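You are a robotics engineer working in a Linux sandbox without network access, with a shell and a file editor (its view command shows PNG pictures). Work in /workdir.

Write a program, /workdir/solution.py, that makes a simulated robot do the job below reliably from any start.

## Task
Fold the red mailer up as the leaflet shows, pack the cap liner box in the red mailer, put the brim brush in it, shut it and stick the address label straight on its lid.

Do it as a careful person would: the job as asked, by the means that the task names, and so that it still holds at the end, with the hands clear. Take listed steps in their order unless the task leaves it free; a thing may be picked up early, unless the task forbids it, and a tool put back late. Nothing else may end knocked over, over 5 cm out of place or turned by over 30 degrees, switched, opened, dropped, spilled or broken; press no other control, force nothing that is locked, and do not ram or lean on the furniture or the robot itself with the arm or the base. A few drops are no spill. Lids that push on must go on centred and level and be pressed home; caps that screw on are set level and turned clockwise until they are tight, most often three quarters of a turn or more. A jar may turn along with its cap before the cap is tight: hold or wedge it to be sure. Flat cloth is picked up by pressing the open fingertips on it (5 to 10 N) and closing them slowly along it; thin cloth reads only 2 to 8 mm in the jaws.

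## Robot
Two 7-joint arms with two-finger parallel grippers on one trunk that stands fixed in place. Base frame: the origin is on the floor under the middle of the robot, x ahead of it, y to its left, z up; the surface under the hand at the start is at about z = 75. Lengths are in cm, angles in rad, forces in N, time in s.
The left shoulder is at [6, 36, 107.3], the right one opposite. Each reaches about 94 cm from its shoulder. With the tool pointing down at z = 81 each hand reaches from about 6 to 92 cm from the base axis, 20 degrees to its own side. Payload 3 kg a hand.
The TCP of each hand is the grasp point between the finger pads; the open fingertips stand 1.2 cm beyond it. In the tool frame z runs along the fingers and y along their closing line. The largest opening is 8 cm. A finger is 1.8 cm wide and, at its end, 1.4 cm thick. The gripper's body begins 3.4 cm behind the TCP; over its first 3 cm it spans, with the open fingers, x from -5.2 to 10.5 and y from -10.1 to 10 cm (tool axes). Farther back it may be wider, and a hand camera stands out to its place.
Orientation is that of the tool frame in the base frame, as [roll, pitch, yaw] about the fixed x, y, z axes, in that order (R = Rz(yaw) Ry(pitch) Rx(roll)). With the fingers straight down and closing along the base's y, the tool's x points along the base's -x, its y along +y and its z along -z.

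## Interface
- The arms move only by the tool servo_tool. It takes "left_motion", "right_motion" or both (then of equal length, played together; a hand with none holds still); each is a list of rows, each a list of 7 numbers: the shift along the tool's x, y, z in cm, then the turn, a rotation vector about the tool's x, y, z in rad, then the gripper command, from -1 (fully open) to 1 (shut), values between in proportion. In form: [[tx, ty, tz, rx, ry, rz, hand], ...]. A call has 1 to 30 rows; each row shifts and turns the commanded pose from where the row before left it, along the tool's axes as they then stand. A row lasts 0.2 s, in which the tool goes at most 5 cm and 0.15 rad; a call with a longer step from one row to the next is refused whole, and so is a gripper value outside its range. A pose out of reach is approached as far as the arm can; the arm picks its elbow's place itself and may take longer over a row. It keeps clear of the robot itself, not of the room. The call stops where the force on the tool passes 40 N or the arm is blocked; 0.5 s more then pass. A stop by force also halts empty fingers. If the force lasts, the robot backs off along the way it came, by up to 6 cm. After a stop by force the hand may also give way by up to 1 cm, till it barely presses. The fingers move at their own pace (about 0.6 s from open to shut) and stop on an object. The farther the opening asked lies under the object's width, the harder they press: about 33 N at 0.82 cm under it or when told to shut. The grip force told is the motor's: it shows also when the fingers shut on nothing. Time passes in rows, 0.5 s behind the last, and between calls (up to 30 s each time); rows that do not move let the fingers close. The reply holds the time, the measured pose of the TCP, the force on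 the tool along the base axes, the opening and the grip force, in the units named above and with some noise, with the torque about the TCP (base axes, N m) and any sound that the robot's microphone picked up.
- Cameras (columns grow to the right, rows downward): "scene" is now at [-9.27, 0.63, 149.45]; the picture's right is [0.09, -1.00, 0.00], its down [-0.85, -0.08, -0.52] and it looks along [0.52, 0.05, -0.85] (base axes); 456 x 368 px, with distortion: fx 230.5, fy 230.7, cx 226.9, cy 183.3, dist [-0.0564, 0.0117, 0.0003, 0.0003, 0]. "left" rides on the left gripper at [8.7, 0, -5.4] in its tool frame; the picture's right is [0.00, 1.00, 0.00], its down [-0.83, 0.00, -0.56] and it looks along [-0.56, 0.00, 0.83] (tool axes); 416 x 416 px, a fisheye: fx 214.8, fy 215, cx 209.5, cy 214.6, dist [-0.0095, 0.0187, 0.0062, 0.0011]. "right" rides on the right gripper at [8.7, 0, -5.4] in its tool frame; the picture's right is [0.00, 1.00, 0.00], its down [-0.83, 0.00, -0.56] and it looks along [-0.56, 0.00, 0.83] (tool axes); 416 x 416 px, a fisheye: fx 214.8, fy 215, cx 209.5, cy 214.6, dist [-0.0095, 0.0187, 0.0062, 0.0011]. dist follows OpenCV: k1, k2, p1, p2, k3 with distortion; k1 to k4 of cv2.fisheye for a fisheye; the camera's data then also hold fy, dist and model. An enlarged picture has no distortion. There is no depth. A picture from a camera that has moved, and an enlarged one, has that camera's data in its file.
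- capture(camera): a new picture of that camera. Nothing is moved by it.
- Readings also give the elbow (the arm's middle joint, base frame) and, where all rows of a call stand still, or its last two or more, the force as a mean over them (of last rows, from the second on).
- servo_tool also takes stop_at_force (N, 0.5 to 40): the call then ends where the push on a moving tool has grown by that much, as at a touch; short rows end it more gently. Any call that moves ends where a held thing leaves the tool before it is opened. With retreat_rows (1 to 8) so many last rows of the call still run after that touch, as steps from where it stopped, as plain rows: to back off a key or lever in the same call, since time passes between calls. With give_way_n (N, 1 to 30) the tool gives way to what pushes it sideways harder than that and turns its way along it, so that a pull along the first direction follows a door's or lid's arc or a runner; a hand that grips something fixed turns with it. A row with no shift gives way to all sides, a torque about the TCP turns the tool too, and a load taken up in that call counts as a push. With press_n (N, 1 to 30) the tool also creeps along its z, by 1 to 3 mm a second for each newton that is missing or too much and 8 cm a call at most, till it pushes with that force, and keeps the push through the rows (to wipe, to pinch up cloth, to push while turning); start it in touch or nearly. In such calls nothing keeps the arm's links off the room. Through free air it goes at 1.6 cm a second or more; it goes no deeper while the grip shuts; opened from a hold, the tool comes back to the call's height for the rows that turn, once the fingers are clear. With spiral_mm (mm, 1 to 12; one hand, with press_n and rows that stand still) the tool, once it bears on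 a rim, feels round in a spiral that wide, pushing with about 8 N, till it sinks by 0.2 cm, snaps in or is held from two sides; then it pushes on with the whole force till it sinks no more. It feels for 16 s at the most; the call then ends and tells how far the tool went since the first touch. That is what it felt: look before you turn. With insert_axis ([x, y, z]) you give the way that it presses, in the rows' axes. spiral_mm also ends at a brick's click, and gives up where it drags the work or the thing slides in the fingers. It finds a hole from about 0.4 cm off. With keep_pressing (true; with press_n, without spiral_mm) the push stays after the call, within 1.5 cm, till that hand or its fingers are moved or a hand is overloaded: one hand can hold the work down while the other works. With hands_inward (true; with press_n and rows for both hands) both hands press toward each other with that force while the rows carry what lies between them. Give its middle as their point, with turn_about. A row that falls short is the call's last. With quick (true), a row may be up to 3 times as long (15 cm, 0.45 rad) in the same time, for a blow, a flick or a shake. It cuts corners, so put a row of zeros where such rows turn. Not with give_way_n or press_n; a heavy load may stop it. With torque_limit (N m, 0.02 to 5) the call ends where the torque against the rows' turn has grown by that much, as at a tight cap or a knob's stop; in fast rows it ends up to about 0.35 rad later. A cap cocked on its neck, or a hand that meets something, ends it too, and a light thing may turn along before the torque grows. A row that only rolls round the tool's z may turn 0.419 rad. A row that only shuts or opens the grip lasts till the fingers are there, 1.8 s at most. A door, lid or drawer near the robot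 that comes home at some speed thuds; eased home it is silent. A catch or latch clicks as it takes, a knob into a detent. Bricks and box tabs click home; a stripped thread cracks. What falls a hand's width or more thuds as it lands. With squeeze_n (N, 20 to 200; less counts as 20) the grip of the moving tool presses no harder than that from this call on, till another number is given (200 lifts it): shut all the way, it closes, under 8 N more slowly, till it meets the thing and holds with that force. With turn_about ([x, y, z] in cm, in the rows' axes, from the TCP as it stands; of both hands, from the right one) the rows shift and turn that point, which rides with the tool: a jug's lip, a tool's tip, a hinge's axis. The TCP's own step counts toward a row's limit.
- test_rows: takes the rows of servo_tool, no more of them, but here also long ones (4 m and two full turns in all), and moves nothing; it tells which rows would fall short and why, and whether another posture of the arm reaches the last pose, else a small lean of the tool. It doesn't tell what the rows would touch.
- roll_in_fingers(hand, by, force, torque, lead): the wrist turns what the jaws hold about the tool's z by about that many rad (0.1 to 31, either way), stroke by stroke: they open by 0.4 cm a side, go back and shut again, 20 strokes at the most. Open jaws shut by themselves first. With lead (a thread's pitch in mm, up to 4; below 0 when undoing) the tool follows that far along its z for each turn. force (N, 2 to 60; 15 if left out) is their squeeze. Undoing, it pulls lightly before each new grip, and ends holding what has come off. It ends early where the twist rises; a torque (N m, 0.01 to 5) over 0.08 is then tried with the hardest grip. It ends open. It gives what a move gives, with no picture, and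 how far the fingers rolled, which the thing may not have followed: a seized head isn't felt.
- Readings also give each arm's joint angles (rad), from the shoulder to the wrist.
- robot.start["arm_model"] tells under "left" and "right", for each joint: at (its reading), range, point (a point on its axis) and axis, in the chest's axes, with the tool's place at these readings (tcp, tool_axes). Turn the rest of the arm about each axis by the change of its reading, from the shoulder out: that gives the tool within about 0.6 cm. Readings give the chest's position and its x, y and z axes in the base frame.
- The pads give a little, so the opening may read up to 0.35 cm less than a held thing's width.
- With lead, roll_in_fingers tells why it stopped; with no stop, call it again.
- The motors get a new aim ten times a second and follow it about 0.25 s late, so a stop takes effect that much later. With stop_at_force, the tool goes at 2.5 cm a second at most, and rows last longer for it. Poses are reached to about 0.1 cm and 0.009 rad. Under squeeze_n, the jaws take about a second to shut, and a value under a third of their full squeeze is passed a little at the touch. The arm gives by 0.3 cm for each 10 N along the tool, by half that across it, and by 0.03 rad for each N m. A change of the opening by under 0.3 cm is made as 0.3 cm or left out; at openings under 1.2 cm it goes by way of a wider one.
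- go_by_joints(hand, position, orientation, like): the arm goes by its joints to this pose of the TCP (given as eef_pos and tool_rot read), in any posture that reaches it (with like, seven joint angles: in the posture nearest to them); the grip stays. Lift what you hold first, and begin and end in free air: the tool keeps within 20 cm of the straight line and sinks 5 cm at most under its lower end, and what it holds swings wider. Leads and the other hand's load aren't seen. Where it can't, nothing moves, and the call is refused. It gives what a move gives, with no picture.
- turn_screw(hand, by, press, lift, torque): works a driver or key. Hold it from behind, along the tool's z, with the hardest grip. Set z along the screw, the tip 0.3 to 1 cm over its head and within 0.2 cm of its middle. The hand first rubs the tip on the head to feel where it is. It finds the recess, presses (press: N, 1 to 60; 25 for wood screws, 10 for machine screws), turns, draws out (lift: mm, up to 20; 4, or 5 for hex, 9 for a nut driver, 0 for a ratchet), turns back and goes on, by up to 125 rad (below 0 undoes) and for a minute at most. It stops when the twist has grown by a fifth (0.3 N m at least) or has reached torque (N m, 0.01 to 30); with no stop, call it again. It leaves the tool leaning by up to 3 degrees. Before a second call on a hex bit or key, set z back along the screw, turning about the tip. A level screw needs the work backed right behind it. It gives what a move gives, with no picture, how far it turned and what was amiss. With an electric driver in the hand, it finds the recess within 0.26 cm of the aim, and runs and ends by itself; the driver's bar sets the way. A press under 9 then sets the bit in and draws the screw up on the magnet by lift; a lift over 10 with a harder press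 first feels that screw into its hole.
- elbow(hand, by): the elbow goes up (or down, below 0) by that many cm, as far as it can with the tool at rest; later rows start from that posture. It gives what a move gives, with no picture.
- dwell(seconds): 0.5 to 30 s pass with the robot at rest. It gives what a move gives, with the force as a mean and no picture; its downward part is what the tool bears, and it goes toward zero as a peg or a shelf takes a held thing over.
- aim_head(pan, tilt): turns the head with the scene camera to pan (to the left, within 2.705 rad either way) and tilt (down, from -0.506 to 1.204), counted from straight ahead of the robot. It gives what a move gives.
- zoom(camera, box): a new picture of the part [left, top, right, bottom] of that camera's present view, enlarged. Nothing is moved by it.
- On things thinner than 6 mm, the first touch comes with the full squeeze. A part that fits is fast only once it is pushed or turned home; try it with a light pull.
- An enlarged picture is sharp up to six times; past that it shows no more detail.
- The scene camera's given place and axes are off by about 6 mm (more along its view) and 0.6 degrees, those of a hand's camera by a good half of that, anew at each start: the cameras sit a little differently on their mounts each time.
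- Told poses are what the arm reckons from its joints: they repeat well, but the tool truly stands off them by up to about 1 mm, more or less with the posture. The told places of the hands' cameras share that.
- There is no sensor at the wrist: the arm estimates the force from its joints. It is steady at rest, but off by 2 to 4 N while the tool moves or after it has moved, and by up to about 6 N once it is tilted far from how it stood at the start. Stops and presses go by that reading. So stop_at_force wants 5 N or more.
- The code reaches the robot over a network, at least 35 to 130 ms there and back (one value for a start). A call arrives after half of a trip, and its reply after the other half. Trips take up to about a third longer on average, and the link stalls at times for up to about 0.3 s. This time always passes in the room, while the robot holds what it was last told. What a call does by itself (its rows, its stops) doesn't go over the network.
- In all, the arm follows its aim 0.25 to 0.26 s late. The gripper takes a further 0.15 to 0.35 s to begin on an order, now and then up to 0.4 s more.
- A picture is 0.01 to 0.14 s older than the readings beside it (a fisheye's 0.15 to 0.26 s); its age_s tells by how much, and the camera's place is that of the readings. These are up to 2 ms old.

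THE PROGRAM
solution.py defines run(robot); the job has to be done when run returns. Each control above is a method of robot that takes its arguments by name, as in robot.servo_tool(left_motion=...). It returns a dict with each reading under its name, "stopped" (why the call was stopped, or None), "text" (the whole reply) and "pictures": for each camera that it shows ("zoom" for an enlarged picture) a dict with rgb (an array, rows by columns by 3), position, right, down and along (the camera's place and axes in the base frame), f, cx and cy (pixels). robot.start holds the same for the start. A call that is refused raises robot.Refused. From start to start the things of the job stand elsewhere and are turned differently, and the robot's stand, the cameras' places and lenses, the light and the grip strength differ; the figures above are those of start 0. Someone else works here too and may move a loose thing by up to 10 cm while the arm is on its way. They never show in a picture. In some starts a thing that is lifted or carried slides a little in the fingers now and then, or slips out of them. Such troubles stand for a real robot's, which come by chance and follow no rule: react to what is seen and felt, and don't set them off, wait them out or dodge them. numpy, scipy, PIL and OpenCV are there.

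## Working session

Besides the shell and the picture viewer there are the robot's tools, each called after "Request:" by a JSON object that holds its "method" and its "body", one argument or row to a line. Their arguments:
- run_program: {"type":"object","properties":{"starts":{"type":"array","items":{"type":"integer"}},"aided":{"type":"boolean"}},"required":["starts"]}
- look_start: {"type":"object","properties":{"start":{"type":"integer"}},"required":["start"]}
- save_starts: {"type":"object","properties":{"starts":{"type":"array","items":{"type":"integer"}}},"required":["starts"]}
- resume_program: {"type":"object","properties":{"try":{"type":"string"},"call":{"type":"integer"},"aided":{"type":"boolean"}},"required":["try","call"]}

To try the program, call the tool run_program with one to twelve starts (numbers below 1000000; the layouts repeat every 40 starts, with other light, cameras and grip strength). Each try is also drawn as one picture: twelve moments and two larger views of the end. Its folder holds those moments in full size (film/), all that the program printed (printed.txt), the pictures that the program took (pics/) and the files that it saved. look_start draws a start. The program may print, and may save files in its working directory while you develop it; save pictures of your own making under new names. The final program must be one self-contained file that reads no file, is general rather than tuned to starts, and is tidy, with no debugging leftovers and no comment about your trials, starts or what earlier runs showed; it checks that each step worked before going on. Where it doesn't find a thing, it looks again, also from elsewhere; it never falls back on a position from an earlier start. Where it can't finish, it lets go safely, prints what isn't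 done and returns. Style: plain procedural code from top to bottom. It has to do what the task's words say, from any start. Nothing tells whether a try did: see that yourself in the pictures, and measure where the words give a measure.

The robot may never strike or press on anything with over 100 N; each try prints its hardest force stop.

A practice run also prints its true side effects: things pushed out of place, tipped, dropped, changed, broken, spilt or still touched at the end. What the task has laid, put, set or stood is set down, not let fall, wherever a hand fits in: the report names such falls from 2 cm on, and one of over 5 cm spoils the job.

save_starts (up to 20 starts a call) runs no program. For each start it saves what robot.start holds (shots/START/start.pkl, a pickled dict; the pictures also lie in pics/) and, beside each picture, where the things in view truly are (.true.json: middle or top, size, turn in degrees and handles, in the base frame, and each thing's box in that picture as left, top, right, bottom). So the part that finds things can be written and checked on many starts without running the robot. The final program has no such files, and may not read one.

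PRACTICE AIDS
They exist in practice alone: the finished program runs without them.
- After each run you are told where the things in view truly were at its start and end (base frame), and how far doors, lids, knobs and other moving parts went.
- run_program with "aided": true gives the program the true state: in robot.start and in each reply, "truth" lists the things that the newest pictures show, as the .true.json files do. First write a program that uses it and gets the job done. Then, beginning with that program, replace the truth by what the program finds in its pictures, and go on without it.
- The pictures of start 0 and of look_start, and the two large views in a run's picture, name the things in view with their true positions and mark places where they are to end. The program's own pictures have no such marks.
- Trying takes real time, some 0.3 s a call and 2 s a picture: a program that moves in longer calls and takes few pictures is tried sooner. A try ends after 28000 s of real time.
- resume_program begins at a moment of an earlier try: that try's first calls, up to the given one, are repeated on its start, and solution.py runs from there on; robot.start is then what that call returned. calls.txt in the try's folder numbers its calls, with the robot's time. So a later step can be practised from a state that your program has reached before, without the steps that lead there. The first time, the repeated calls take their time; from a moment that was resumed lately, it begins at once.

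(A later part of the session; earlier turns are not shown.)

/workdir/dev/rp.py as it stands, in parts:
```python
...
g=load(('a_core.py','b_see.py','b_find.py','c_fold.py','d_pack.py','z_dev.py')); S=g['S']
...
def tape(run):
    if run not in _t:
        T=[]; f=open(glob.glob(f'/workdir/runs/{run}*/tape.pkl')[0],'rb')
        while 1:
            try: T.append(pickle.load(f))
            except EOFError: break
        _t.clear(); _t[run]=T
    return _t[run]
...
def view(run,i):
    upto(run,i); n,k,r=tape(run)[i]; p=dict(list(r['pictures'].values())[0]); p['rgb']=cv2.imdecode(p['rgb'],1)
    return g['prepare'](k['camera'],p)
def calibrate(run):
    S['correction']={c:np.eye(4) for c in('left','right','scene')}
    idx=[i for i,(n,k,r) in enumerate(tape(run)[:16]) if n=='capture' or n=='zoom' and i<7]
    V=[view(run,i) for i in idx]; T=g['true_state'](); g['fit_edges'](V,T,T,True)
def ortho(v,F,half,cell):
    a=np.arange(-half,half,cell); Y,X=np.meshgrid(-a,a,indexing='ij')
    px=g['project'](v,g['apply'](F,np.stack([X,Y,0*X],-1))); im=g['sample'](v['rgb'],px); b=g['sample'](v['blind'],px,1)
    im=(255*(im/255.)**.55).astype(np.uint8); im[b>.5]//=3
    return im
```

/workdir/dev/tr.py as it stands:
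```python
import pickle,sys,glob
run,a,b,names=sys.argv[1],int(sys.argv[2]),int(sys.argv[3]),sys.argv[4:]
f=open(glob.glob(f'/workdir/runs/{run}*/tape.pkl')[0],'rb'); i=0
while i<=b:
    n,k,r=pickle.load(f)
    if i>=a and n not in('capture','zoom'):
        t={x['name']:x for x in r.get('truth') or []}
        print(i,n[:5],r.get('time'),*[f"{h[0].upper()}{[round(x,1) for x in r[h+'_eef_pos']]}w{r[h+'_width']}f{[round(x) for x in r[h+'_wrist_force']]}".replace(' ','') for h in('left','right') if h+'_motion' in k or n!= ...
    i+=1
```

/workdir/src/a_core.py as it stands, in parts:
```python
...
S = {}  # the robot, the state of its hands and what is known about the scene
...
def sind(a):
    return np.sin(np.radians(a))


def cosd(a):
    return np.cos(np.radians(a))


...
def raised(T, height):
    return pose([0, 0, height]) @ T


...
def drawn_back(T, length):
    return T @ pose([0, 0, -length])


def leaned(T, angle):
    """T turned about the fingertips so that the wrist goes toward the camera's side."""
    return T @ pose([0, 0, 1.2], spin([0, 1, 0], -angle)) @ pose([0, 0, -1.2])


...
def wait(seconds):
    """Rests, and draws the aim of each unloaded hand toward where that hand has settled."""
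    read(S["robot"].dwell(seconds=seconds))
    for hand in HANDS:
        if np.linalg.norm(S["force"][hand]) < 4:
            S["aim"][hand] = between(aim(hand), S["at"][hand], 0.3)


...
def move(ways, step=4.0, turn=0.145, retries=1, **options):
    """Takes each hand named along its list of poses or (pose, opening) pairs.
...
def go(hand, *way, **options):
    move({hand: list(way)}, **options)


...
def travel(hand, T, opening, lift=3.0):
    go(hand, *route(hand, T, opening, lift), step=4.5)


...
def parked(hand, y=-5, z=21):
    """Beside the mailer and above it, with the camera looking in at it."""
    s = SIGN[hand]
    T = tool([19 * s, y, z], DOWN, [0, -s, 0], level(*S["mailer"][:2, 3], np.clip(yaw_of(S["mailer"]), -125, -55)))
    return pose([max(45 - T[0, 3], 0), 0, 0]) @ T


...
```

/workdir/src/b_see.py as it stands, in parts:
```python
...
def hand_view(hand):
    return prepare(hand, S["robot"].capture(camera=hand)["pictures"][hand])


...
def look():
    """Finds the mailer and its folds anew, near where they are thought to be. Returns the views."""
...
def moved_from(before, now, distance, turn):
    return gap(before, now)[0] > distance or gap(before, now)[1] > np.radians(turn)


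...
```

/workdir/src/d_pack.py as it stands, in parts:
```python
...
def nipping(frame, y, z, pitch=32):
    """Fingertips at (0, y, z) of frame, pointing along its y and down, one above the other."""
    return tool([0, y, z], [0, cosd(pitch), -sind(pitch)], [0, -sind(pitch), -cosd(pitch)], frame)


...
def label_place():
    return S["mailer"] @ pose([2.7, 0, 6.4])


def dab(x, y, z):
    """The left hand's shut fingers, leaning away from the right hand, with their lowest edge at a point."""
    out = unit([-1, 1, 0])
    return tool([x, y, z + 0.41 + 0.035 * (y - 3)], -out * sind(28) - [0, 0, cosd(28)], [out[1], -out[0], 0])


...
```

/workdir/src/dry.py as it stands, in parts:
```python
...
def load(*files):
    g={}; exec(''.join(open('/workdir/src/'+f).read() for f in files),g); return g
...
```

```bash
cd /workdir; cat src/c_fold.py
```

```text
# ---------------------------------------------------------------- the flat blank

OUTLINE = [(s * x, y, 0) for s in (-1, 1) for x, y in ((10.1, -11), (21.45, -4.35), (21.45, 4.35), (12.5, 18.1), (6.8, 26.1))]


def spot(name):
    """Where the mailer stands for a stage: near the table's edge and clear of the board."""
    edge, board = S["edge"], S["board"]
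    x = max(edge + 6.5, 50)
    far_edge = np.interp(edge, [50.5, 54.5], [0, 1])
    far_right = np.interp(np.hypot(edge - 6, board + 36), [44, 58], [0, 1])
    far_left = np.interp(np.hypot(edge + 12, board - 9), [63, 69], [0, 1])
    feeder_beside = np.linalg.norm(apply(S["feeder"], [0, 4, 0])[:2] - [x, board - 4]) < 13
    return level(*{
        "flat": (edge + 7.5, board + 24, -90),
        "swing": (max(edge + 7.5 - 9 * far_right, 44), board + 24 - far_right, -90 - 23 * far_right),
        "crease": (max(edge + 6.5, 48.5) - 1.5 * far_edge, board + 30 - 3 * far_edge, -70 + 17 * far_edge),
        "right": (x, board + 32 + 2.5 * feeder_beside, -90),
        "left": (max(x, 52), board + 19, -90),
        "erect": (x, board + 31, -108) if feeder_beside else (x - 0.5 * far_left, board + 27 + 3 * far_left, -90 + 18 * far_left),
    }[name])


def in_corner(frame, midway, corner, side):
    """Shut fingers standing on the table in a corner of the blank's outline, the camera to the robot's left (side 1) or right."""
    wanted = midway[:3, :3].T @ [0, side, 0]
    k = int(abs(wanted[1]) > abs(wanted[0]))
    camera = np.eye(3)[k] * np.sign(wanted[k])
    half = np.array([1.3, 1.75] if k == 0 else [1.75, 1.3])
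    return tool([*(corner + np.sign(corner) * half), 0.1], DOWN, np.cross(DOWN, camera), frame)


def awkwardness(ways):
    """Grows as the hands get out of easy reach, near each other or off the clear part of the table."""
    places = {hand: np.array([T[:2, 3] for T in ways[hand]]) for hand in HANDS}
    reach = np.array([np.linalg.norm(places[hand] - SHOULDER[hand], axis=1) for hand in HANDS])
    apart = min(np.linalg.norm(places[hand] + share * (SHOULDER[hand] - places[hand]) - places[OTHER[hand]], axis=1).min()
                for hand in HANDS for share in (0, 0.15, 0.3, 0.45))
    body = np.vstack([apply(T, [[11.5, 0, 0], [-5.5, 0, 0], [0, 10.5, 0], [0, -10.5, 0]]) for hand in HANDS for T in ways[hand]])
    depth, side = body[:, 0] - S["edge"], body[:, 1] - S["board"]
    astray = max(np.minimum(depth - 14, side - 47).max(), depth.max() - 45, 0)
    return (0.2 * astray + 0.5 * max(astray - 3, 0) + 0.5 * max(reach.max() - 76, 0) ** 2 + 0.2 * max(37 - reach.min(), 0)
            + 0.15 * max(22 - apart, 0) + 0.001 * (reach.max() - apart))


def plan_slide(goal):
    """The best ways for two hands that cage the blank and take it toward goal.

    The fingers go a little farther than the blank should, for the play in their cage.
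    """
    start, plans = S["mailer"], []
    pairs = (((-12.55, 5.07), (12.55, -5.07)), ((12.55, 5.07), (-12.55, -5.07)),
             ((-7.2, 19.9), (12.55, -5.07)), ((7.2, 19.9), (-12.55, -5.07)))
    turn = yaw_of(np.linalg.inv(start) @ goal)
    for share in (1, 0.7, 0.5, 0.35, 0.2):
        end = level(*goal[:2, 3], yaw_of(start) + share * turn + np.clip(turn, -2.5, 2.5))
        if share < 1:
            toward_board = end[1, 3] - apply(end, OUTLINE)[:, 1].min()
            end[1, 3] = S["board"] + max(toward_board + 3, 16)
        shift = end[:3, 3] - start[:3, 3]
        end[:3, 3] += 0.8 * shift / max(np.linalg.norm(shift), 1)
        frames = [between(start, end, u) for u in np.linspace(0, 1, 7)]
        for corners, sides in product(pairs + tuple(pair[::-1] for pair in pairs), ((1, -1), (-1, -1))):
            ways = {hand: [in_corner(F, frames[3], np.array(corner), side) for F in frames]
                    for hand, corner, side in zip(HANDS, corners, sides)}
            score = share - awkwardness(ways) - 0.03 * (max(y for _, y in corners) > 10) + 0.35 * sides[0]
            plans.append((score, ways, end))
    return max(plans, key=lambda plan: plan[0])[1:]


def slide_to_edge():
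    """Slides the blank till its front wall stands out over the table's edge."""
    goal = spot("flat")
    for _ in range(8):
        overhang = S["edge"] - apply(S["mailer"], [5.5, -11, 0])[0]
        log(f"at {overhang:.1f} {S['mailer'][1, 3] - goal[1, 3]:.1f} {yaw_of(S['mailer']):.0f}", [])  #dev
        if 2.4 < overhang < 4.5 and abs(S["mailer"][1, 3] - goal[1, 3]) < 1.8 and gap(S["mailer"], goal)[1] < 0.12:
            return
        ways, end = plan_slide(goal)
        move({hand: route(hand, raised(ways[hand][0], 14), 0, 0) for hand in HANDS})
        before = S["mailer"]
        look()
        if gap(before, S["mailer"])[0] < 0.5:
            move({hand: [raised(ways[hand][0], z) for z in (6, 1.5, 0.7, 0.35, 0.15, 0)] for hand in HANDS})
            move(ways, step=1.2, turn=0.08)
            S["mailer"] = end
            move({hand: [raised(aim(hand), z) for z in (1, 16)] for hand in HANDS})
            look()
    raise Setback("the blank does not slide into place")


def bear_down(hand, T, force):
    """Lowers the hand, which is just above T, till it presses there with that force."""
    free, depth = S["force"][hand][2], force / 45
    for _ in range(5):
        go(hand, raised(T, -depth), step=0.3)
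        load = S["force"][hand][2] - free
        if load > force - 3:
            log("hold", [hand])  #dev
            return
        depth += min((force - load) / 30, 0.4)
    raise Setback("there is nothing under the fingers to hold down")


def hold_down(hand, x, y, lean, opening, force):
    """Presses the fingertips on a flat panel, the wrist leaning outward."""
    s = SIGN[hand]
    T = tool([x, y, 0.3 + 0.75 * sind(lean)], [-s * sind(lean), 0, -cosd(lean)], [0, -s, 0])
    travel(hand, raised(T, 1), opening)
    bear_down(hand, T, force)


def keep_flat():
    """Sets the left fingers just over the left side wall, so that the base cannot tip up."""
    T = tool([-14.5, 1, 0.8], [sind(20), 0, -cosd(20)], [0, 1, 0])
    travel("left", raised(T, 6), 0, 0)
    go("left", T, step=1.5)
    S["tipped"] = False


def on_front(hand, angle, radius, tilt=None, off=0.0):
    """Fingertips astride the front wall, radius from its hinge, camera outward."""
    s = SIGN[hand]
    tilt = 90 - angle if tilt is None else tilt
    across = np.array([0, cosd(tilt), sind(tilt)])
    tips = np.array([5.5 * s, -4.9 - radius * cosd(angle), 0.15 + radius * sind(angle)])
    return tool(tips + off * across, [0, sind(tilt), -cosd(tilt)], -s * across)


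def check_card_held(hand):
    check(0.12 < S["width"][hand] < 0.6, "the card is not in the fingers")


def lift_front():
    """Turns the overhanging front wall up with the lower finger and pinches it."""
    def under(angle):
        opening = np.interp(angle, [0, 30, 60], [5.6, 3.6, 1.6])
        return drawn_back(on_front("right", angle, 6.1, 30, opening / 2 - 0.15), -2), opening

    hold_down("left", -6, 4.3, 17, 8, 22)
    start = max(S["fold"]["front"] - 12, 0)
    travel("right", shifted(under(start)[0], [0, -2.5, 0]), 5.6, 0)
    look_before_touching()
    go("right", under(start - 3), step=2)
    go("right", *map(under, np.arange(start, 46, 5)), *[(on_front("right", 64, r, 38, 0.85), 2) for r in (4.2, 3.6)], step=1)
    S["fold"]["front"] = 58
    log("lifted")  #dev
    go("right", (on_front("right", 62, 3.6), 1.2))
    log("astride")  #dev
    jaws("right", 0, 2)
    log("pinch")  #dev
    check_card_held("right")
    S["fold"]["front"] = 62


def carry(hand, goal):
    """Moves the mailer by the wall that the hand holds."""
    T = goal @ np.linalg.inv(S["mailer"]) @ aim(hand)
    if max(np.divide(gap(S["mailer"], goal), (1.0, 0.05))) > 1:
        go(hand, raised(aim(hand), 0.8), *easing_down(T), step=1.5, turn=0.08)
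        S["mailer"] = goal
    log("carried", [hand])  #dev
    check_card_held(hand)


def swing_base():
    """Creases the back hinge by swinging the base over the lid, which is held down."""
    def swung(angle):
        return S["mailer"] @ tipping(angle) @ np.linalg.inv(S["mailer"]) @ on_front("right", max(62 - angle, 20), 3.6)

    carry("right", spot("swing"))
    hold_down("left", -10.6, 16.3, 23, 1.5, 18)
    go("right", *map(swung, [*np.linspace(0, 104, 13), 104, *np.linspace(104, 57, 6)]), step=1.5)
    log("swung")  #dev
    lift_off("left", 3)
    go("left", shifted(aim("left"), [-5, 0, 16]), parked("left", 8, 25))
    go("right", *map(swung, [*np.linspace(57, 8, 6), 4, 2, 0.5]), step=1.5)
    go("right", *[on_front("right", a, 3.6) for a in (62, 75, 90, 100, 108, 100, 90, 75, 62)], step=1.5)
    S["fold"].update(front=52, back=39)


def post(y, z, side, lean=0.0, x=1.5):
    """Open fingers side by side along x, their leading edge at (y, z), the camera trailing."""
    along = np.array([0, -side * sind(lean), -cosd(lean)])
    camera = np.array([0, side * cosd(lean), -sind(lean)])
    return tool(np.array([x, y, z]) + 0.85 * camera, along, np.cross(along, camera))


def post_on_wall(angle, radius, side, lean=0.0):
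    """The post against the outside of the front (side -1) or back (side 1) wall."""
    give = np.interp(angle, [100, 140], [0, 0.15])
    return post(side * (4.9 + radius * cosd(angle) + 0.15 * sind(angle)),
                0.15 + radius * sind(angle) - 0.15 * cosd(angle) - give, side, lean)


def crease_front(top):
    way = [post(-11, 3.6, -1), post(-8, 4.4, -1), post(-6, 5.5, -1)]
    way += [post_on_wall(a, np.interp(a, [90, 130], [5.5, 5]), -1) for a in np.linspace(90, top, 10)]
    go("left", (shifted(way[0], [-6, 2, 12]), 7), raised(way[0], 6), way[0])
    go("left", *way, step=1)
    log("F")  #dev
    wait(6)
    go("left", *way[:2:-1], post(-8, 5.5, -1), post(-8, 14, -1, 0, -6), step=1.5)
    go("left", parked("left", 0))
    S["fold"]["front"] = 85


def crease_back(top):
    """Pushes the lid over to the front from behind, then presses the back wall itself."""
    def arc(angle, radius=18.5):
        lean = np.interp(angle, [20, 60], [12, 20])
        return post(4.9 + radius * cosd(angle), radius * sind(angle), 1, lean, -0.5)

    angle = S["fold"]["back"]
    start = post(7.6 + 21.2 * cosd(angle), 21.2 * sind(angle) - 3.8, 1, 12, -0.5)
    low = [post_on_wall(a, 5.2, 1, np.interp(a, [130, 152], [20, 0])) for a in np.linspace(130, top, 7)]
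    go("left", (shifted(start, [-8, -8, 12]), 7), shifted(start, [0, -2, 6.5]), shifted(start, [0, -0.5, 4]), start)
    go("left", *map(arc, np.linspace(angle - 8, 118, 10)), step=3)
    go("left", arc(124, 12), arc(131, 8), low[0], step=1.5)
    go("left", *low, step=0.3)
    log("B")  #dev
    wait(3)
    log("B")  #dev
    go("left", *low[::-1], post_on_wall(116, 5.2, 1, 16), arc(108, 12), arc(100), arc(85), step=2)
    go("left", post(14, 18, 1, 20, -0.5), post(15, 25, 1, 5, -4), parked("left", 5, 25), parked("left"), step=3)
    S["fold"]["back"] = 86


def grab_front(hand, goal=90, radius=4.1, lean=20):
    """Pinches the front wall near one end and sets it to the angle goal."""
    def at(angle, distance=radius):
        return leaned(on_front(hand, angle, distance), lean)

    go(hand, (raised(at(S["fold"]["front"], 8), 5), 3.5), at(S["fold"]["front"], 8))
    look_before_touching()
    angle = S["fold"]["front"]
    go(hand, at(angle), step=2)
    jaws(hand, 0, 3)
    check_card_held(hand)
    go(hand, at((angle + goal) / 2), at(goal), raised(at(goal), -0.2), step=1)
    S["fold"]["front"] = goal
    log("grab", [hand])  #dev
    look()


def bring(goal, distance, turn):
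    """Carries the mailer to goal by its front wall, unless it is within distance and turn of it."""
    if moved_from(goal, S["mailer"], distance, turn):
        hand = "right" if np.linalg.norm(apply(S["mailer"], [5.5, -4.9, 0])[:2] - SHOULDER["right"]) < 78 else "left"
        grab_front(hand)
        carry(hand, goal)
        let_go(hand)
        park(*HANDS)
        look()


def crease_walls():
    """Stands the front and back walls up. One hand always holds the blank, which would tip onto its lid."""
    if S["fold"]["front"] < 42 and not S["tipped"]:
        slide_to_edge()
        lift_front()
    else:
        keep_flat()
        grab_front("right", 62, 3.6, 0)
    lift_off("left", 8)
    if S["fold"]["back"] < 24:
        swing_base()
    carry("right", spot("crease"))
    keep_flat()
    let_go("right")
    hold_down("right", 17.5, 0, 20, 7, 24)
    lift_off("left", 3)
    park("left")
    look()
    if S["fold"]["back"] < 80:
        crease_back(161)
        look()
    if S["fold"]["front"] < 80:
        crease_front(150)
    lift_off("right", 3)
    park("right")
    look()


# ---------------------------------------------------------------- ears and side walls

def one_finger(hand, tip, lean, bearing):
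    """One finger's end at tip, the wrist leaning outward, or to the front by bearing."""
    s = SIGN[hand]
    out = np.array([s * cosd(bearing), -sind(bearing), 0])
    across = np.array([s * sind(bearing), cosd(bearing), 0])
    return tool(tip + 4.7 * across, -out * sind(lean) - [0, 0, cosd(lean)], [out[1], -out[0], 0])


def fold_ears(hand, top=146):
    """Folds both ears of one side well past square, so that they spring back to it."""
    s = SIGN[hand]

    def behind(angle, end, radius, height):
        tip = [s * (8 + radius * cosd(angle) + 1.13 * sind(angle)), end * (1.13 * cosd(angle) - radius * sind(angle)), height]
        wall = S["fold"]["back" if end > 0 else "front"]
        return spin([1, 0, 0], end * (wall - 90)) @ tip + [0, 4.9 * end, 0.15]

    def at_back_ear(angle):
        radius, height, lean, bearing = (np.interp(angle, [-12, 5, 20, 35, 50, 70, 100, 130], values) for values in (
            [3.8, 3.8, 3.8, 3.7, 3.5, 3.3, 3.3, 3.3], [4, 4, 4, 4, 3.9, 3.7, 3.4, 3.2],
            [40, 39, 36, 33, 29, 25, 22, 20], [33, 50, 62, 75, 85, 90, 90, 90]))
        return one_finger(hand, behind(angle, 1, radius, height), lean, bearing)

    angles = np.linspace(-30, top, 14)
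    way = [one_finger(hand, behind(a, -1, 3.3, 3.2), 5, 90) for a in angles]
    travel(hand, shifted(way[0], [2 * s, 0, 0]), 8, 0)
    go(hand, *way, step=1.5)
    wait(4)
    go(hand, *way[-2:-6:-1], shifted(way[-6], [3 * s, 0, 1]), step=1.5)
    way = [at_back_ear(a) for a in angles]
    go(hand, shifted(way[0], [2.6 * s, -5, 1.5]), shifted(way[0], [2.6 * s, 0, 0.5]), step=3)
    go(hand, *way, step=1.5)
    wait(4)
    go(hand, *way[-2:-6:-1], shifted(way[-6], [4 * s, -1, 1]), step=1.5)
    S["fold"].update({hand + " front ear": 85, hand + " back ear": 85})
    log("ears", [hand])  #dev


def astride(hand, x, z, opening, lean=0.0, pad=1):
    """Closing across a side wall, camera to the front.

    (x, z) is the end of the inner finger's pad, the outer one's (pad -1) or their middle (pad 0).
    """
    s = SIGN[hand]
    out = np.array([s * cosd(lean), 0, -sind(lean)])
    tips = np.array([s * x, -1.2, z]) + pad * out * opening / 2
    return tool(tips, [-s * sind(lean), 0, -cosd(lean)], -s * out), opening


def raise_side(hand, top):
    """Gets a finger under the side wall while the other hand lifts the mailer, and bends it up."""
    def under(angle):
        lean, inset = np.interp(angle, [45, 88], [40, 8]), np.interp(angle, [45, 70], [1.5, 2.2])
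        return astride(hand, 8.32 + 12.75 * cosd(angle) - inset * sind(lean), 0.15 + 12.75 * sind(angle) - inset * cosd(lean),
                       np.interp(angle, [45, 88], [8, 4]), lean, -1)

    holder = OTHER[hand]
    held = aim(holder)
    travel(hand, astride(hand, 23, 4, 8, 40, -1)[0], 8)
    move({hand: [astride(hand, 23, 1.25, 8, 40, -1)], holder: [raised(held, 5.5)]}, step=1.2)
    go(hand, astride(hand, 19.9, 1.25, 8, 40, -1), step=1.5)
    go(holder, *easing_down(held), step=1)
    go(hand, *map(under, np.linspace(12, top, 9)), step=2)
    log("raised", [hand])  #dev
    low = 0.55 * top - 16
    go(hand, *map(under, np.linspace(top, low + 6, 5)), shifted(under(low)[0], [3 * SIGN[hand], 0, 0]), step=2.5)
    S["fold"].update({hand + " outer": 0.55 * top - 5, "back": 76})


def nudge_back(hand):
    """Tips the lid forward, so that the back wall springs back to upright."""
    s = SIGN[hand]

    def at(y, z, opening):
        return leaned(tool([4.5 * s, y, z], DOWN, [0, -s, 0]), 15), opening

    edge = 5.3 + 21.2 * cosd(S["fold"]["back"])
    go(hand, (shifted(risen(hand, 25), [0, 3, 0]), 8), at(edge, 24, 8), at(edge, 17.5, 8))
    go(hand, at(5, 18, 4), at(1.3 - 0.2 * S["fold"]["lid"], 18, 4), step=1.5)
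    go(hand, at(6.5, 18, 8), at(6.5, 24, 8), parked(hand), step=3)


def roll_side(hand):
    """Pushes the side wall upright and rolls its inner half over the ears, between the jaws.

    A wall that has been rolled before ducks under the inner finger, so the outer one pushes it.
    """
    def through(*points):
        return [astride(hand, *point) for point in points]

    S["clicks"] = 0
    angle = S["fold"][hand + " outer"]
    x, z = 8.32 + 13.1 * cosd(angle), np.clip(12.7 * sind(angle) - 2.0, 1.6, 4.6)
    travel(hand, *astride(hand, max(x, 19.7) + 1.5, z, 4, 15), 0)
    go(hand, *through((19.7, z, 4, 15), (19, 5.3, 5, 15), (17.5, 7, 8, 15), (15, 8.3, 8, 10), (12, 9, 8, 5)), step=1.5)
    if S["fold"][hand + " top"] + S["fold"][hand + " inner"] < 45:
        go(hand, *through((9, 9.3, 8), (7, 9, 8), (5.5, 8.2, 8), (4.8, 6.5, 8)), step=1.2)
        go(hand, *through((4.6, 5, 7), (5, 3.6, 5), (5.8, 3.2, 2.7)), step=0.7)
    else:
        go(hand, *through((9, 9.3, 8, 30), (6, 9, 8, 36), (4.4, 8.4, 6.3, 36), (4.4, 6.2, 5, 20)), step=1)
        go(hand, *through((4.6, 5, 4.4, 8), (5, 3.6, 3.8), (5.8, 3.2, 2.7)), step=0.7)
    S["fold"].update({hand + " " + part: 90 for part in ("outer", "top", "inner")})
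    log("cage", [hand])  #dev


def latch_side(hand):
    """Squeezes the rolled wall to its thickness and presses it down till its tabs click.

    The fingers rise as they squeeze, so that the tabs do not jam on the base.
    """
    def at(z, opening):
        return astride(hand, 7.9, z, opening, pad=0)

    go(hand, at(2.3, 2.6), at(2.3, 2.1), step=0.4)
    for _ in range(5):
        go(hand, at(2.8, 1.4), *[at(3.1, 0.75)] * 4, step=0.12)
        if S["width"][hand] < 1.2:
            go(hand, at(1.7, 0.75), step=0.15)
            jaws(hand, 1.2, 3)
            go(hand, at(2.1, 1.2), *[at(1.35, 1.2)] * 2, step=0.15)
        log("press", [hand])  #dev
        if S["clicks"]:
            break
        go(hand, *[at(2.3, 1.6)] * 2, step=0.3)
    go(hand, at(2.2, 1.3), at(2.6, 3.5), at(9, 3.5), step=1.5)
    check(S["clicks"], f"the {hand} wall has not clicked")
    S["fold"].update({"front": 90, "back": 90, hand + " front ear": 90, hand + " back ear": 90})


def lid_frame(lid):
    """x along the lid's hinge, y along the lid, z toward its inside."""
    back = S["fold"]["back"]
    return S["mailer"] @ pose([0, 4.9 + 6.1 * cosd(back), 0.15 + 6.1 * sind(back)], spin([1, 0, 0], back + lid))


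def on_tuck(hand, lid, tuck):
    s = SIGN[hand]
    out = np.array([0, cosd(tuck), sind(tuck)])
    T = tool([3.6 * s, 9.46, 0] + 3.3 * out, -out, s * np.cross([1, 0, 0], out), lid_frame(lid))
    return leaned(T, 24)


def pinch_tuck(hand):
    def at(distance):
        return drawn_back(on_tuck(hand, S["fold"]["lid"], S["fold"]["tuck"]), distance)

    go(hand, (risen(hand, 26), 6), at(6))
    look_before_touching()
    go(hand, at(0), step=2)
    jaws(hand, 0, 4)
    log("tuck", [hand])  #dev
    check_card_held(hand)


def prepare_side(hand, name, top):
    """Takes the mailer to its spot with the other hand, folds a side's ears and loosens its wall."""
    ears = {hand + " front ear": (62, 110), hand + " back ear": (62, 110)}
    grab_front(OTHER[hand])
    carry(OTHER[hand], spot(name))
    park(hand)
    look()
    for _ in range(2):
        if not folded(ears) and S["fold"][hand + " outer"] < 40:
            fold_ears(hand)
            park(hand)
            look()
    check(folded(ears), f"the {hand} ears do not stay in")
    if S["fold"][hand + " outer"] < 14:
        raise_side(hand, top)


def prepare_right():
    if S["mailer"][0, 3] < 52:
        bring(spot("right"), 1.5, 5)
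    prepare_side("right", "right", 58)
    park("right")
    let_go("left")
    park("left")
    look()


def erect_left():
    prepare_side("left", "left", 70)
    if S["fold"]["back"] < 83:
        nudge_back("left")
    look()
    roll_side("left")
    latch_side("left")
    park("left")
    carry("right", spot("erect"))
    let_go("right")
    park(*HANDS)
    look()


def erect_right():
    bring(spot("erect"), 3, 9)
    pinch_tuck("left")
    look()
    if S["fold"]["right outer"] < 82:
        roll_side("right")
        latch_side("right")
        park("right")
        look()
    crease_wing("right")
    park("right")
    let_go("left", 5)
    park("left")
    look()


# ---------------------------------------------------------------- the lid

def crease_wing(hand, top=158):
    s = SIGN[hand]
    frame = lid_frame(S["fold"]["lid"])

    def behind(angle):
        lean, dip = np.interp(angle, [30, 100], [45, 35]), np.interp(angle, [-10, 40, 150], [0, 15, 28])
        along = spin([1, 0, 0], dip) @ [-s * sind(lean), -cosd(lean), 0]
        axes = tool([0, 0, 0], along, [-1, 0, 0], np.eye(4))[:3, :3]
        normal = np.array([s * sind(angle), 0, -cosd(angle)])
        clear = 0.15 + 0.85 * abs(normal @ axes[:, 0]) + 1.3 * abs(normal @ axes[:, 1])
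        return tool([s * (7.2 + 4 * cosd(angle)), 5.6, 4 * sind(angle)] + clear * normal, along, [-1, 0, 0], frame)

    way = [behind(a) for a in np.linspace(-25, top, 13)]
    outside = shifted(way[0], [3 * s, 0, 3])
    travel(hand, outside, 0, 2)
    go(hand, *way, step=1.2)
    log("wing")  #dev
    wait(4)
    go(hand, *way[:5:-1], shifted(way[6], [4 * s, 0, 1]), outside, step=1.5)
    S["fold"][hand + " wing"] = 90


def hold_side(force=20):
    """Lays the right fingers on the right wall's top and bears down on it."""
    def at(out, up):
        return tool([7.9 + out, 0, 7.28 + up], [-sind(80), 0, -cosd(80)], [0, 1, 0])

    go("right", (risen("right", 18), 7), tool([21, -5, 18], DOWN, [-1, 0, 0]), at(6, 5))
    look_before_touching()
    go("right", at(0, 1.5))
    bear_down("right", at(0, 0.2), force)


def leave_side():
    A = aim("right")
    go("right", raised(A, 0.5), raised(A, 1.5), shifted(A, [6, 0, 7]), tool([21, -5, 18], DOWN, [-1, 0, 0]), parked("right"))


def fold_left_wing():
    bring(spot("erect"), 4, 15)
    pinch_tuck("right")
    look()
    crease_wing("left")
    let_go("right", 5)
    park(*HANDS)
    look()


def lid_point(lid, x, y, z):
    """A point of the lid's frame in the mailer's."""
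    return apply(np.linalg.inv(S["mailer"]) @ lid_frame(lid), [x, y, z])


def scoop_tuck():
    """Gets a tuck that points forward into the left jaws, by pushing its edge up and back till it stands upright."""
    def at(lid, tuck, opening, off=0.0):
        tilt = np.interp(lid, [-45, 10], [0, 25])
        across, along = np.array([0, cosd(tilt), sind(tilt)]), np.array([0, sind(tilt), -cosd(tilt)])
        edge = lid_point(lid, -3.6, 9.46 + 5.64 * cosd(tuck), 5.64 * sind(tuck))
        return leaned(tool(edge + 2.3 * along + (opening / 2 - off) * across, along, across), 24), opening

    start = S["fold"]["lid"], S["fold"]["tuck"]
    before, opening = at(*start, 8, 1.8)
    go("left", (raised(drawn_back(before, 5), 4), opening), drawn_back(before, 5), before, step=3)
    go("left", *[at(lid, tuck, 8) for lid, tuck in np.linspace(start, (-45, 45), 9)], step=1.5)
    go("left", at(-45, 45, 0), step=0.6)
    jaws("left", 0, 2)
    log("scooped", ["left"])  #dev
    check_card_held("left")
    S["fold"].update(lid=-45, tuck=45)


def bend_lid_back():
    """Creases the tuck and bends the lid back out of the way."""
    bring(spot("erect"), 4, 15)
    hold_side()
    if S["fold"]["lid"] + S["fold"]["tuck"] > 25:
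        scoop_tuck()
    else:
        pinch_tuck("left")
    start = S["fold"]["lid"], S["fold"]["tuck"]
    folds = (*np.linspace(start, (-110, 110), 12), *np.linspace((-100, 100), (-62, 62), 5))
    go("left", *[on_tuck("left", lid, tuck) for lid, tuck in folds], step=1.5)
    S["fold"].update(lid=-59, tuck=55)
    let_go("left", 5)
    go("left", parked("left", 10, 24), parked("left"))
    leave_side()
    look()


def straddle(front_pad, tilt, opening, off=0.0):
    """Jaws that close from the front to the back, with the front pad's end at a point."""
    across = np.array([0, cosd(tilt), sind(tilt)])
    return tool(front_pad + (off + opening / 2) * across, [0, sind(tilt), -cosd(tilt)], across), opening


def tuck_in():
    """Brings the lid over, with the tuck bent in between the open jaws till it is behind the front wall."""
    def tuck_face(lid, tuck, radius):
        return lid_point(lid, 0.5, 9.46 + radius * cosd(tuck) + 0.15 * sind(tuck), radius * sind(tuck) - 0.15 * cosd(tuck))

    def pushing(lid, tuck, radius=4.6, opening=3.0):
        return straddle(tuck_face(lid, tuck, radius), -15, opening, 1.35 if lid + tuck < 75 else 0)

    def squeezing(lid, tuck, on_lid):
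        pad = tuck_face(lid, tuck, 3.25)
        span = lid_point(lid, 0.5, on_lid, -0.15) - pad
        return straddle(pad, np.degrees(np.arctan2(span[2], span[1])), np.linalg.norm(span))

    start = S["fold"]["lid"], S["fold"]["tuck"]
    behind, opening = pushing(start[0], start[1] - 25)
    go("left", (shifted(behind, [-13, -2, 3]), opening), behind)
    go("left", pushing(*start), pushing(-48, 72), pushing(-35, 82), pushing(-20, 86, 4.6, 3.5),
       pushing(-8, 86, 3.3, 5), pushing(8, 90, 3.3, 5), step=1.2)
    go("left", squeezing(22, 98, 7), squeezing(34, 108, 5.2), squeezing(45, 119, 4.4), step=0.7)
    go("left", squeezing(52, 122, 4), squeezing(58, 120, 3.8), squeezing(66, 112, 3.8), step=0.4)
    log("l65")  #dev


def shut_lid():
    """Tucks the lid in and presses it home with the rear finger. A lid that has sprung out is bent back first."""
    def pressing(lid, on_lid=4.7, tilt=0, opening=7.5):
        return straddle(lid_point(lid, 0.5, on_lid, -0.15), tilt, opening, -opening)

    tucked = folded({"lid": (55, 105), "tuck": (80, 130)})
    if not tucked and S["fold"]["lid"] > -35:
        bend_lid_back()
    bring(spot("erect"), 4, 15)
    hold_side()
    S["fold"]["back"] = 90.5  # the latched side walls hold it square
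    if tucked:
        go("left", (raised(pressing(67)[0], 10), 7))
    else:
        tuck_in()
    go("left", pressing(70, 4, 8, 7), pressing(75, 4.7, 3), step=0.5)
    log("l75")  #dev
    go("left", pressing(80), pressing(85), pressing(90), raised(pressing(92)[0], -0.3), step=0.25)
    log("press")  #dev
    S["fold"].update(lid=91, tuck=89)
    lift_off("left", 6)
    park("left")
    leave_side()
    look()
```

```bash
cd /workdir/dev; sed -i "s/y{t\[x\]\['yaw'\]}/y{t[x].get('yaw',t[x].get('now'))}/" tr.py; python tr.py 100_start204 426 441 "red mailer lid" "address label"; python tr.py 100_start211 424 438 "red mailer lid" "address label"; grep -h "hardest\|STOP.*40 N" ../runs/09[0-9]*/log.txt | cut -c1-100 | head
```

```text
426 servo 685.7 L[57.2,25.3,91.0]w7.87f[-1,0,4] [51.2,22.0,81.0]y91.5tNone [52.1,19.5,84.9]y-89.0t38
427 servo 688.7 R[48.0,19.3,83.5]w0.04f[0,0,1] [51.2,22.0,81.0]y91.5tNone [51.7,19.4,82.5]y-89.0t13
428 servo 690.5 L[54.6,20.4,83.9]w0.0f[0,-1,3] [51.2,22.0,81.0]y91.5tNone [51.7,19.4,82.5]y-89.0t13
429 servo 692.1 L[54.7,20.4,82.9]w0.0f[-4,-1,14] [51.2,22.0,81.0]y91.5tNone [51.8,19.4,82.4]y-89.0t17
430 servo 693.4 R[48.2,19.3,84.0]w1.23f[-1,0,0] [51.2,22.0,81.1]y91.5tNone [51.8,19.4,82.4]y-89.0t18
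431 servo 695.9 R[44.4,19.3,84.0]w1.23f[0,0,1] [51.2,22.0,81.1]y91.5tNone [51.5,19.4,81.4]y-89.0t2
432 servo 697.3 R[42.1,11.2,91.5]w1.23f[-1,0,0] [51.3,22.0,81.1]y91.5tNone [51.5,19.4,81.4]y-89.0t1
433 servo 698.5 L[55.2,19.8,83.7]w0.0f[-2,0,2] [51.2,22.0,81.1]y91.5tNone [51.5,19.4,81.2]y-89.0t2
434 servo 700.4 L[55.2,19.8,83.0]w0.13f[-2,-1,4] [51.4,21.9,81.1]y91.5tNone [51.7,19.3,81.2]y-89.0t2
435 servo 701.2 L[55.3,19.8,82.9]w0.0f[-4,0,13] [51.5,21.9,81.1]y91.5tNone [51.8,19.2,81.3]y-89.0t2
436 servo 703.0 L[53.8,19.8,82.9]w0.0f[-4,-2,15] [51.4,21.9,81.0]y91.5tNone [51.7,19.2,81.2]y-89.0t2
437 servo 704.8 L[52.4,19.8,82.8]w0.0f[-4,0,16] [51.4,21.9,81.0]y91.5tNone [51.7,19.3,81.2]y-89.0t3
438 servo 706.6 L[51.1,19.8,82.8]w0.0f[-4,-1,14] [51.4,21.9,81.0]y91.5tNone [51.7,19.3,81.2]y-89.0t3
439 servo 708.4 L[49.7,19.7,82.6]w0.0f[-4,0,15] [51.4,21.9,81.0]y91.5tNone [51.7,19.3,81.2]y-89.0t3
440 servo 710.2 L[48.6,19.8,82.6]w0.0f[-4,-1,12] [51.4,21.9,81.0]y91.5tNone [51.7,19.3,81.2]y-89.0t3
441 servo 711.8 L[48.4,19.7,88.2]w0.0f[0,-2,0] [51.4,21.9,81.0]y91.5tNone [51.7,19.3,81.2]y-89.0t3
424 servo 691.9 R[53.6,27.8,83.5]w0.05f[-1,0,-2] [57.0,30.5,81.0]y91.5tNone [57.3,27.8,82.5]y-90.0t13
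425 servo 694.4 L[60.2,28.8,83.9]w0.0f[2,1,1] [57.0,30.5,81.0]y91.5tNone [57.4,27.8,82.5]y-90.0t13
426 servo 696.0 L[60.2,28.8,82.9]w0.0f[-2,1,11] [57.0,30.5,81.1]y91.5tNone [57.4,27.8,82.4]y-90.0t17
427 servo 698.1 R[53.8,27.8,84.0]w1.25f[-1,1,-2] [57.0,30.5,81.1]y91.5tNone [57.4,27.8,82.4]y-90.0t18
428 servo 700.7 R[50.1,27.8,83.9]w1.25f[0,-1,-3] [57.1,30.5,81.1]y91.5tNone [57.2,27.8,81.3]y-90.0t2
429 servo 701.9 R[47.6,19.8,91.4]w1.25f[0,1,-4] [57.1,30.5,81.1]y91.5tNone [57.2,27.8,81.3]y-90.0t0
430 servo 703.0 L[60.8,28.3,83.7]w0.0f[2,1,0] [57.0,30.5,81.1]y91.5tNone [57.1,27.8,81.2]y-90.0t2
431 servo 704.8 L[60.9,28.3,82.9]w0.0f[0,1,12] [57.1,30.5,81.1]y91.5tNone [57.2,27.8,81.3]y-90.0t2
432 servo 706.6 L[59.4,28.3,82.9]w0.0f[-1,1,11] [57.0,30.5,81.1]y91.5tNone [57.1,27.8,81.2]y-90.0t2
433 servo 708.3 L[58.0,28.2,82.8]w0.0f[-2,1,11] [57.0,30.5,81.0]y91.5tNone [57.1,27.8,81.2]y-90.0t3
434 servo 710.1 L[56.7,28.3,82.7]w0.0f[-2,2,10] [57.1,30.5,81.0]y91.5tNone [57.2,27.8,81.2]y-90.0t3
435 servo 711.9 L[55.2,28.3,82.7]w0.0f[-2,1,10] [57.1,30.4,81.0]y91.5tNone [57.2,27.8,81.2]y-90.0t3
436 servo 713.6 L[54.1,28.3,82.6]w0.0f[-1,2,9] [57.1,30.4,81.0]y91.5tNone [57.3,27.8,81.2]y-90.0t3
437 servo 715.2 L[54.0,28.3,88.3]w0.0f[2,1,1] [57.2,30.4,81.0]y91.5tNone [57.3,27.8,81.2]y-90.0t3
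438 servo 717.4 L[51.9,49.6,97.3]w8.0f[2,0,2] R[51.9,11.5,97.3]w7.97f[-1,0,2] [57.3,27.8,81.2]y-90.0t3
  STOP 411 stopped in row 2 (right hand): the force on the tool passed its limit at 40 N (the readin
  STOP 157 stopped in row 6 (left hand): the force on the tool passed its limit at 40 N (the reading
  STOP 203 stopped in row 4 (right hand): the force on the tool passed its limit at 40 N (the readin
  STOP 411 stopped in row 2 (right hand): the force on the tool passed its limit at 40 N (the readin
  STOP 411 stopped in row 2 (right hand): the force on the tool passed its limit at 40 N (the readin
  STOP 54 stopped in row 13 (right hand): the force on the tool passed its limit at 40 N (the readin
```

```bash
cd /workdir/src; cat > /tmp/x1.py <<'E'
REPLAY = ("100_start211", 422)
def lay_label():
    def laid(length):
        free = 7 - length
        slope = 32 + 5 * free / 7
        return nipping(label_place(), 4.25 - length - free * cosd(slope), free * sind(slope))
    for _ in range(3):
        move({"right": [raised(laid(0), 7)], "left": [parked("left")]}, step=3)
        before = S["mailer"]
        look()
        if not moved_from(before, S["mailer"], 1.0, 5):
            break
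    go("right", raised(laid(0), 1), step=2)
    for T in (drawn_back(dab(0, 3, 7.4), 8), drawn_back(dab(0, 3, 7.4), 13), drawn_back(dab(0, 1, 12), 8), leaned(dab(-3, 3, 16), -20)):
        travel("left", T, 8, 2); wait(0.5); hand_view("left")
    raise SystemExit
E
./mk /tmp/x1.py; python - <<'E'
import pickle
f=open('/workdir/runs/100_start211/tape.pkl','rb')
for i in range(426):
    n,k,r=pickle.load(f)
    if i>414: print(i,n,list(k))
E
```

```text
415 capture ['camera']
416 zoom ['camera', 'box']
417 servo_tool ['right_motion', 'left_motion']
418 dwell ['seconds']
419 capture ['camera']
420 capture ['camera']
421 zoom ['camera', 'box']
422 servo_tool ['right_motion']
423 servo_tool ['left_motion']
424 servo_tool ['right_motion']
425 servo_tool ['left_motion']
```

Request:
{"method": "resume_program", "body": {
  "try": "100_start211",
  "call": 422,
  "aided": true
}}

```text
start 211: the program ran to its end; ended at 729 s after 12 calls; force stops 0; side effects: parcel label is still touched; picture: runs/101_start211/film.png
truly, at the start (base frame, cm): red mailer middle [62.9, 29.5, 75.1], turned -119.0 degrees; cap liner box middle [68.7, -4.0, 76.6], turned -85.0 degrees; red mailer inside top [63.3, 29.3, 75.3], turned -119.0 degrees; brim brush middle [61.3, -4.7, 76.7], turned -85.0 degrees; address label middle [79.7, -3.1, 83.3], turned -85.0 degrees; parcel board middle [74.2, -3.5, 75.4], turned -85.0 degrees; label feeder middle [83.8, -2.7, 79.5], turned -85.0 degrees; cap brush middle [80.9, -27.8, 76.6], turned -62.0 degrees; red mailer right front ear middle [51.2, 24.3, 75.1], turned to -0.0 degrees (shut 90.0, open 0.0); red mailer front wall middle [56.0, 33.3, 75.1], turned to 0.0 degrees (shut 90.0, open 0.0); red mailer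 right outer wall middle [57.4, 19.5, 75.1], turned to -0.0 degrees (shut 90.0, open 0.0); red mailer right wall top middle [55.8, 16.5, 75.1], turned to -0.0 degrees (shut 90.0, open 0.0); red mailer right inner wall middle [54.2, 13.6, 75.1], turned to -0.0 degrees (shut 90.0, open 0.0); red mailer left front ear middle [61.0, 42.1, 75.1], turned to -0.0 degrees (shut 90.0, open 0.0); red mailer right lid wing middle [72.2, 13.7, 75.1], turned to 0.0 degrees (shut 90.0, open 0.0); red mailer right back ear middle [64.9, 16.8, 75.1], turned to 0.0 degrees (shut 90.0, open 0.0)
truly, at the end (base frame, cm): red mailer middle [57.0, 30.5, 75.1], turned -90.0 degrees; address label middle [57.8, 27.8, 84.9], turned -90.0 degrees; red mailer lid middle [57.0, 30.5, 81.0], turned to 91.5 degrees (shut 90.0, open 0.0); red mailer right wall top middle [57.0, 22.5, 81.2], turned to 94.3 degrees (shut 90.0, open 0.0); red mailer tuck flap middle [52.4, 30.5, 78.1], turned to 88.1 degrees (shut 90.0, open 0.0); red mailer front wall middle [52.1, 30.5, 78.2], turned to 89.3 degrees (shut 90.0, open 0.0); red mailer right lid wing middle [57.2, 23.4, 78.8], turned to 91.0 degrees (shut 90.0, open 0.0); red mailer right inner wall middle [57.0, 22.9, 78.2], turned to 85.0 degrees (shut 90.0, open 0.0); red mailer right front ear middle [54.2, 22.5, 78.1], turned to 89.4 degrees (shut 90.0, open 0.0); red mailer right outer wall middle [57.0, 22.2, 78.2], turned to 89.6 degrees (shut 90.0, open 0.0); red mailer back wall middle [61.8, 30.5, 78.2], turned to 91.0 degrees (shut 90.0, open 0.0); red mailer left wall top middle [57.0, 38.6, 81.3], turned to 90.3 degrees (shut 90.0, open 0.0); red mailer left lid wing middle [57.1, 37.7, 78.8], turned to 91.5 degrees (shut 90.0, open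 0.0); red mailer left inner wall middle [57.0, 38.2, 78.3], turned to 89.1 degrees (shut 90.0, open 0.0); red mailer left outer wall middle [57.0, 38.9, 78.2], turned to 89.5 degrees (shut 90.0, open 0.0); parcel board middle [74.2, -3.5, 75.4], turned -85.0 degrees
truly, parts that move: red mailer right front ear turns from 90 (shut) to 0 (open) degrees: -0 at the start, -19.6 to 152.2 on the way, 89.4 at the end; red mailer front wall turns from 90 (shut) to 0 (open) degrees: 0 at the start, 0 to 145.3 on the way, 89.3 at the end; red mailer right outer wall turns from 90 (shut) to 0 (open) degrees: -0 at the start, -0.4 to 90.4 on the way, 89.6 at the end; red mailer right wall top turns from 90 (shut) to 0 (open) degrees: -0 at the start, -0.2 to 99.3 on the way, 94.3 at the end; red mailer right inner wall turns from 90 (shut) to 0 (open) degrees: -0 at the start, -0 to 108.9 on the way, 85 at the end; red mailer left front ear turns from 90 (shut) to 0 (open) degrees: -0 at the start, -19.6 to 151.4 on the way, 89.4 at the end; red mailer right lid wing turns from 90 (shut) to 0 (open) degrees: 0 at the start, 0 to 156.9 on the way, 91 at the end; red mailer right back ear turns from 90 (shut) to 0 (open) degrees: 0 at the start, -40.9 to 146.4 on the way, 89.4 at the end
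```

```bash
cd /workdir/dev; cat > tl.py <<'E'
from rp import *
run='101_start211'; calibrate(run); g['say']=print
ims=[]
for i,(n,k,r) in enumerate(tape(run)):
    if i>422 and n=='capture':
        v=view(run,i); S['mailer']=g['true_mailer']()
        A=S['at']['right']
        near=A@g['pose']([0,0,1.2])@np.array([[-1,0,0,0],[0,0,-1,0],[0,-1,0,0],[0,0,0,1.]])@g['pose']([0,0,0])
        # label frame: y along the fingers, z up
        R=np.column_stack([np.cross(A[:3,2],-A[:3,1]),A[:3,2],-A[:3,1]])
        near=g['pose'](g['apply'](A,[0,0,1.2]),R)@g['pose']([0,0,0],g['spin']([1,0,0],-5))@g['pose']([0,2.75,0])
        t=g['TRUTH']['address label']; tl=g['apply'](np.linalg.inv(near),t['centre'])
        T,sc=g['match']([v],g['LABEL'],g['RED'],near,3,20); D=np.linalg.inv(near)@T
        print(i,round(sc,2),D[:3,3].round(2),round(g['yaw_of'](D),1),'true',tl.round(2),t.get('tilt'))
        im=(255*(v['rgb']/255.)**.6).astype(np.uint8); im[v['blind']>0]//=2
        ims.append(np.vstack([im,cv2.resize(ortho(v,near,8,.04),(416,416))]))
cv2.imwrite('../m.png',np.hstack(ims)[...,::-1])
E
python tl.py
```

```text
425 0.42 [0.08 0.4  0.  ] 3.0 true [-0.02  0.04 -0.09] 38
428 0.51 [0.2  0.52 0.  ] 6.0 true [-0.02  0.04 -0.09] 38
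431 0.49 [-0.04  0.36  0.  ] 1.0 true [-0.02  0.04 -0.09] 38
434 0.45 [-0.    0.28  0.  ] -0.5 true [-0.02  0.04 -0.09] 38
```

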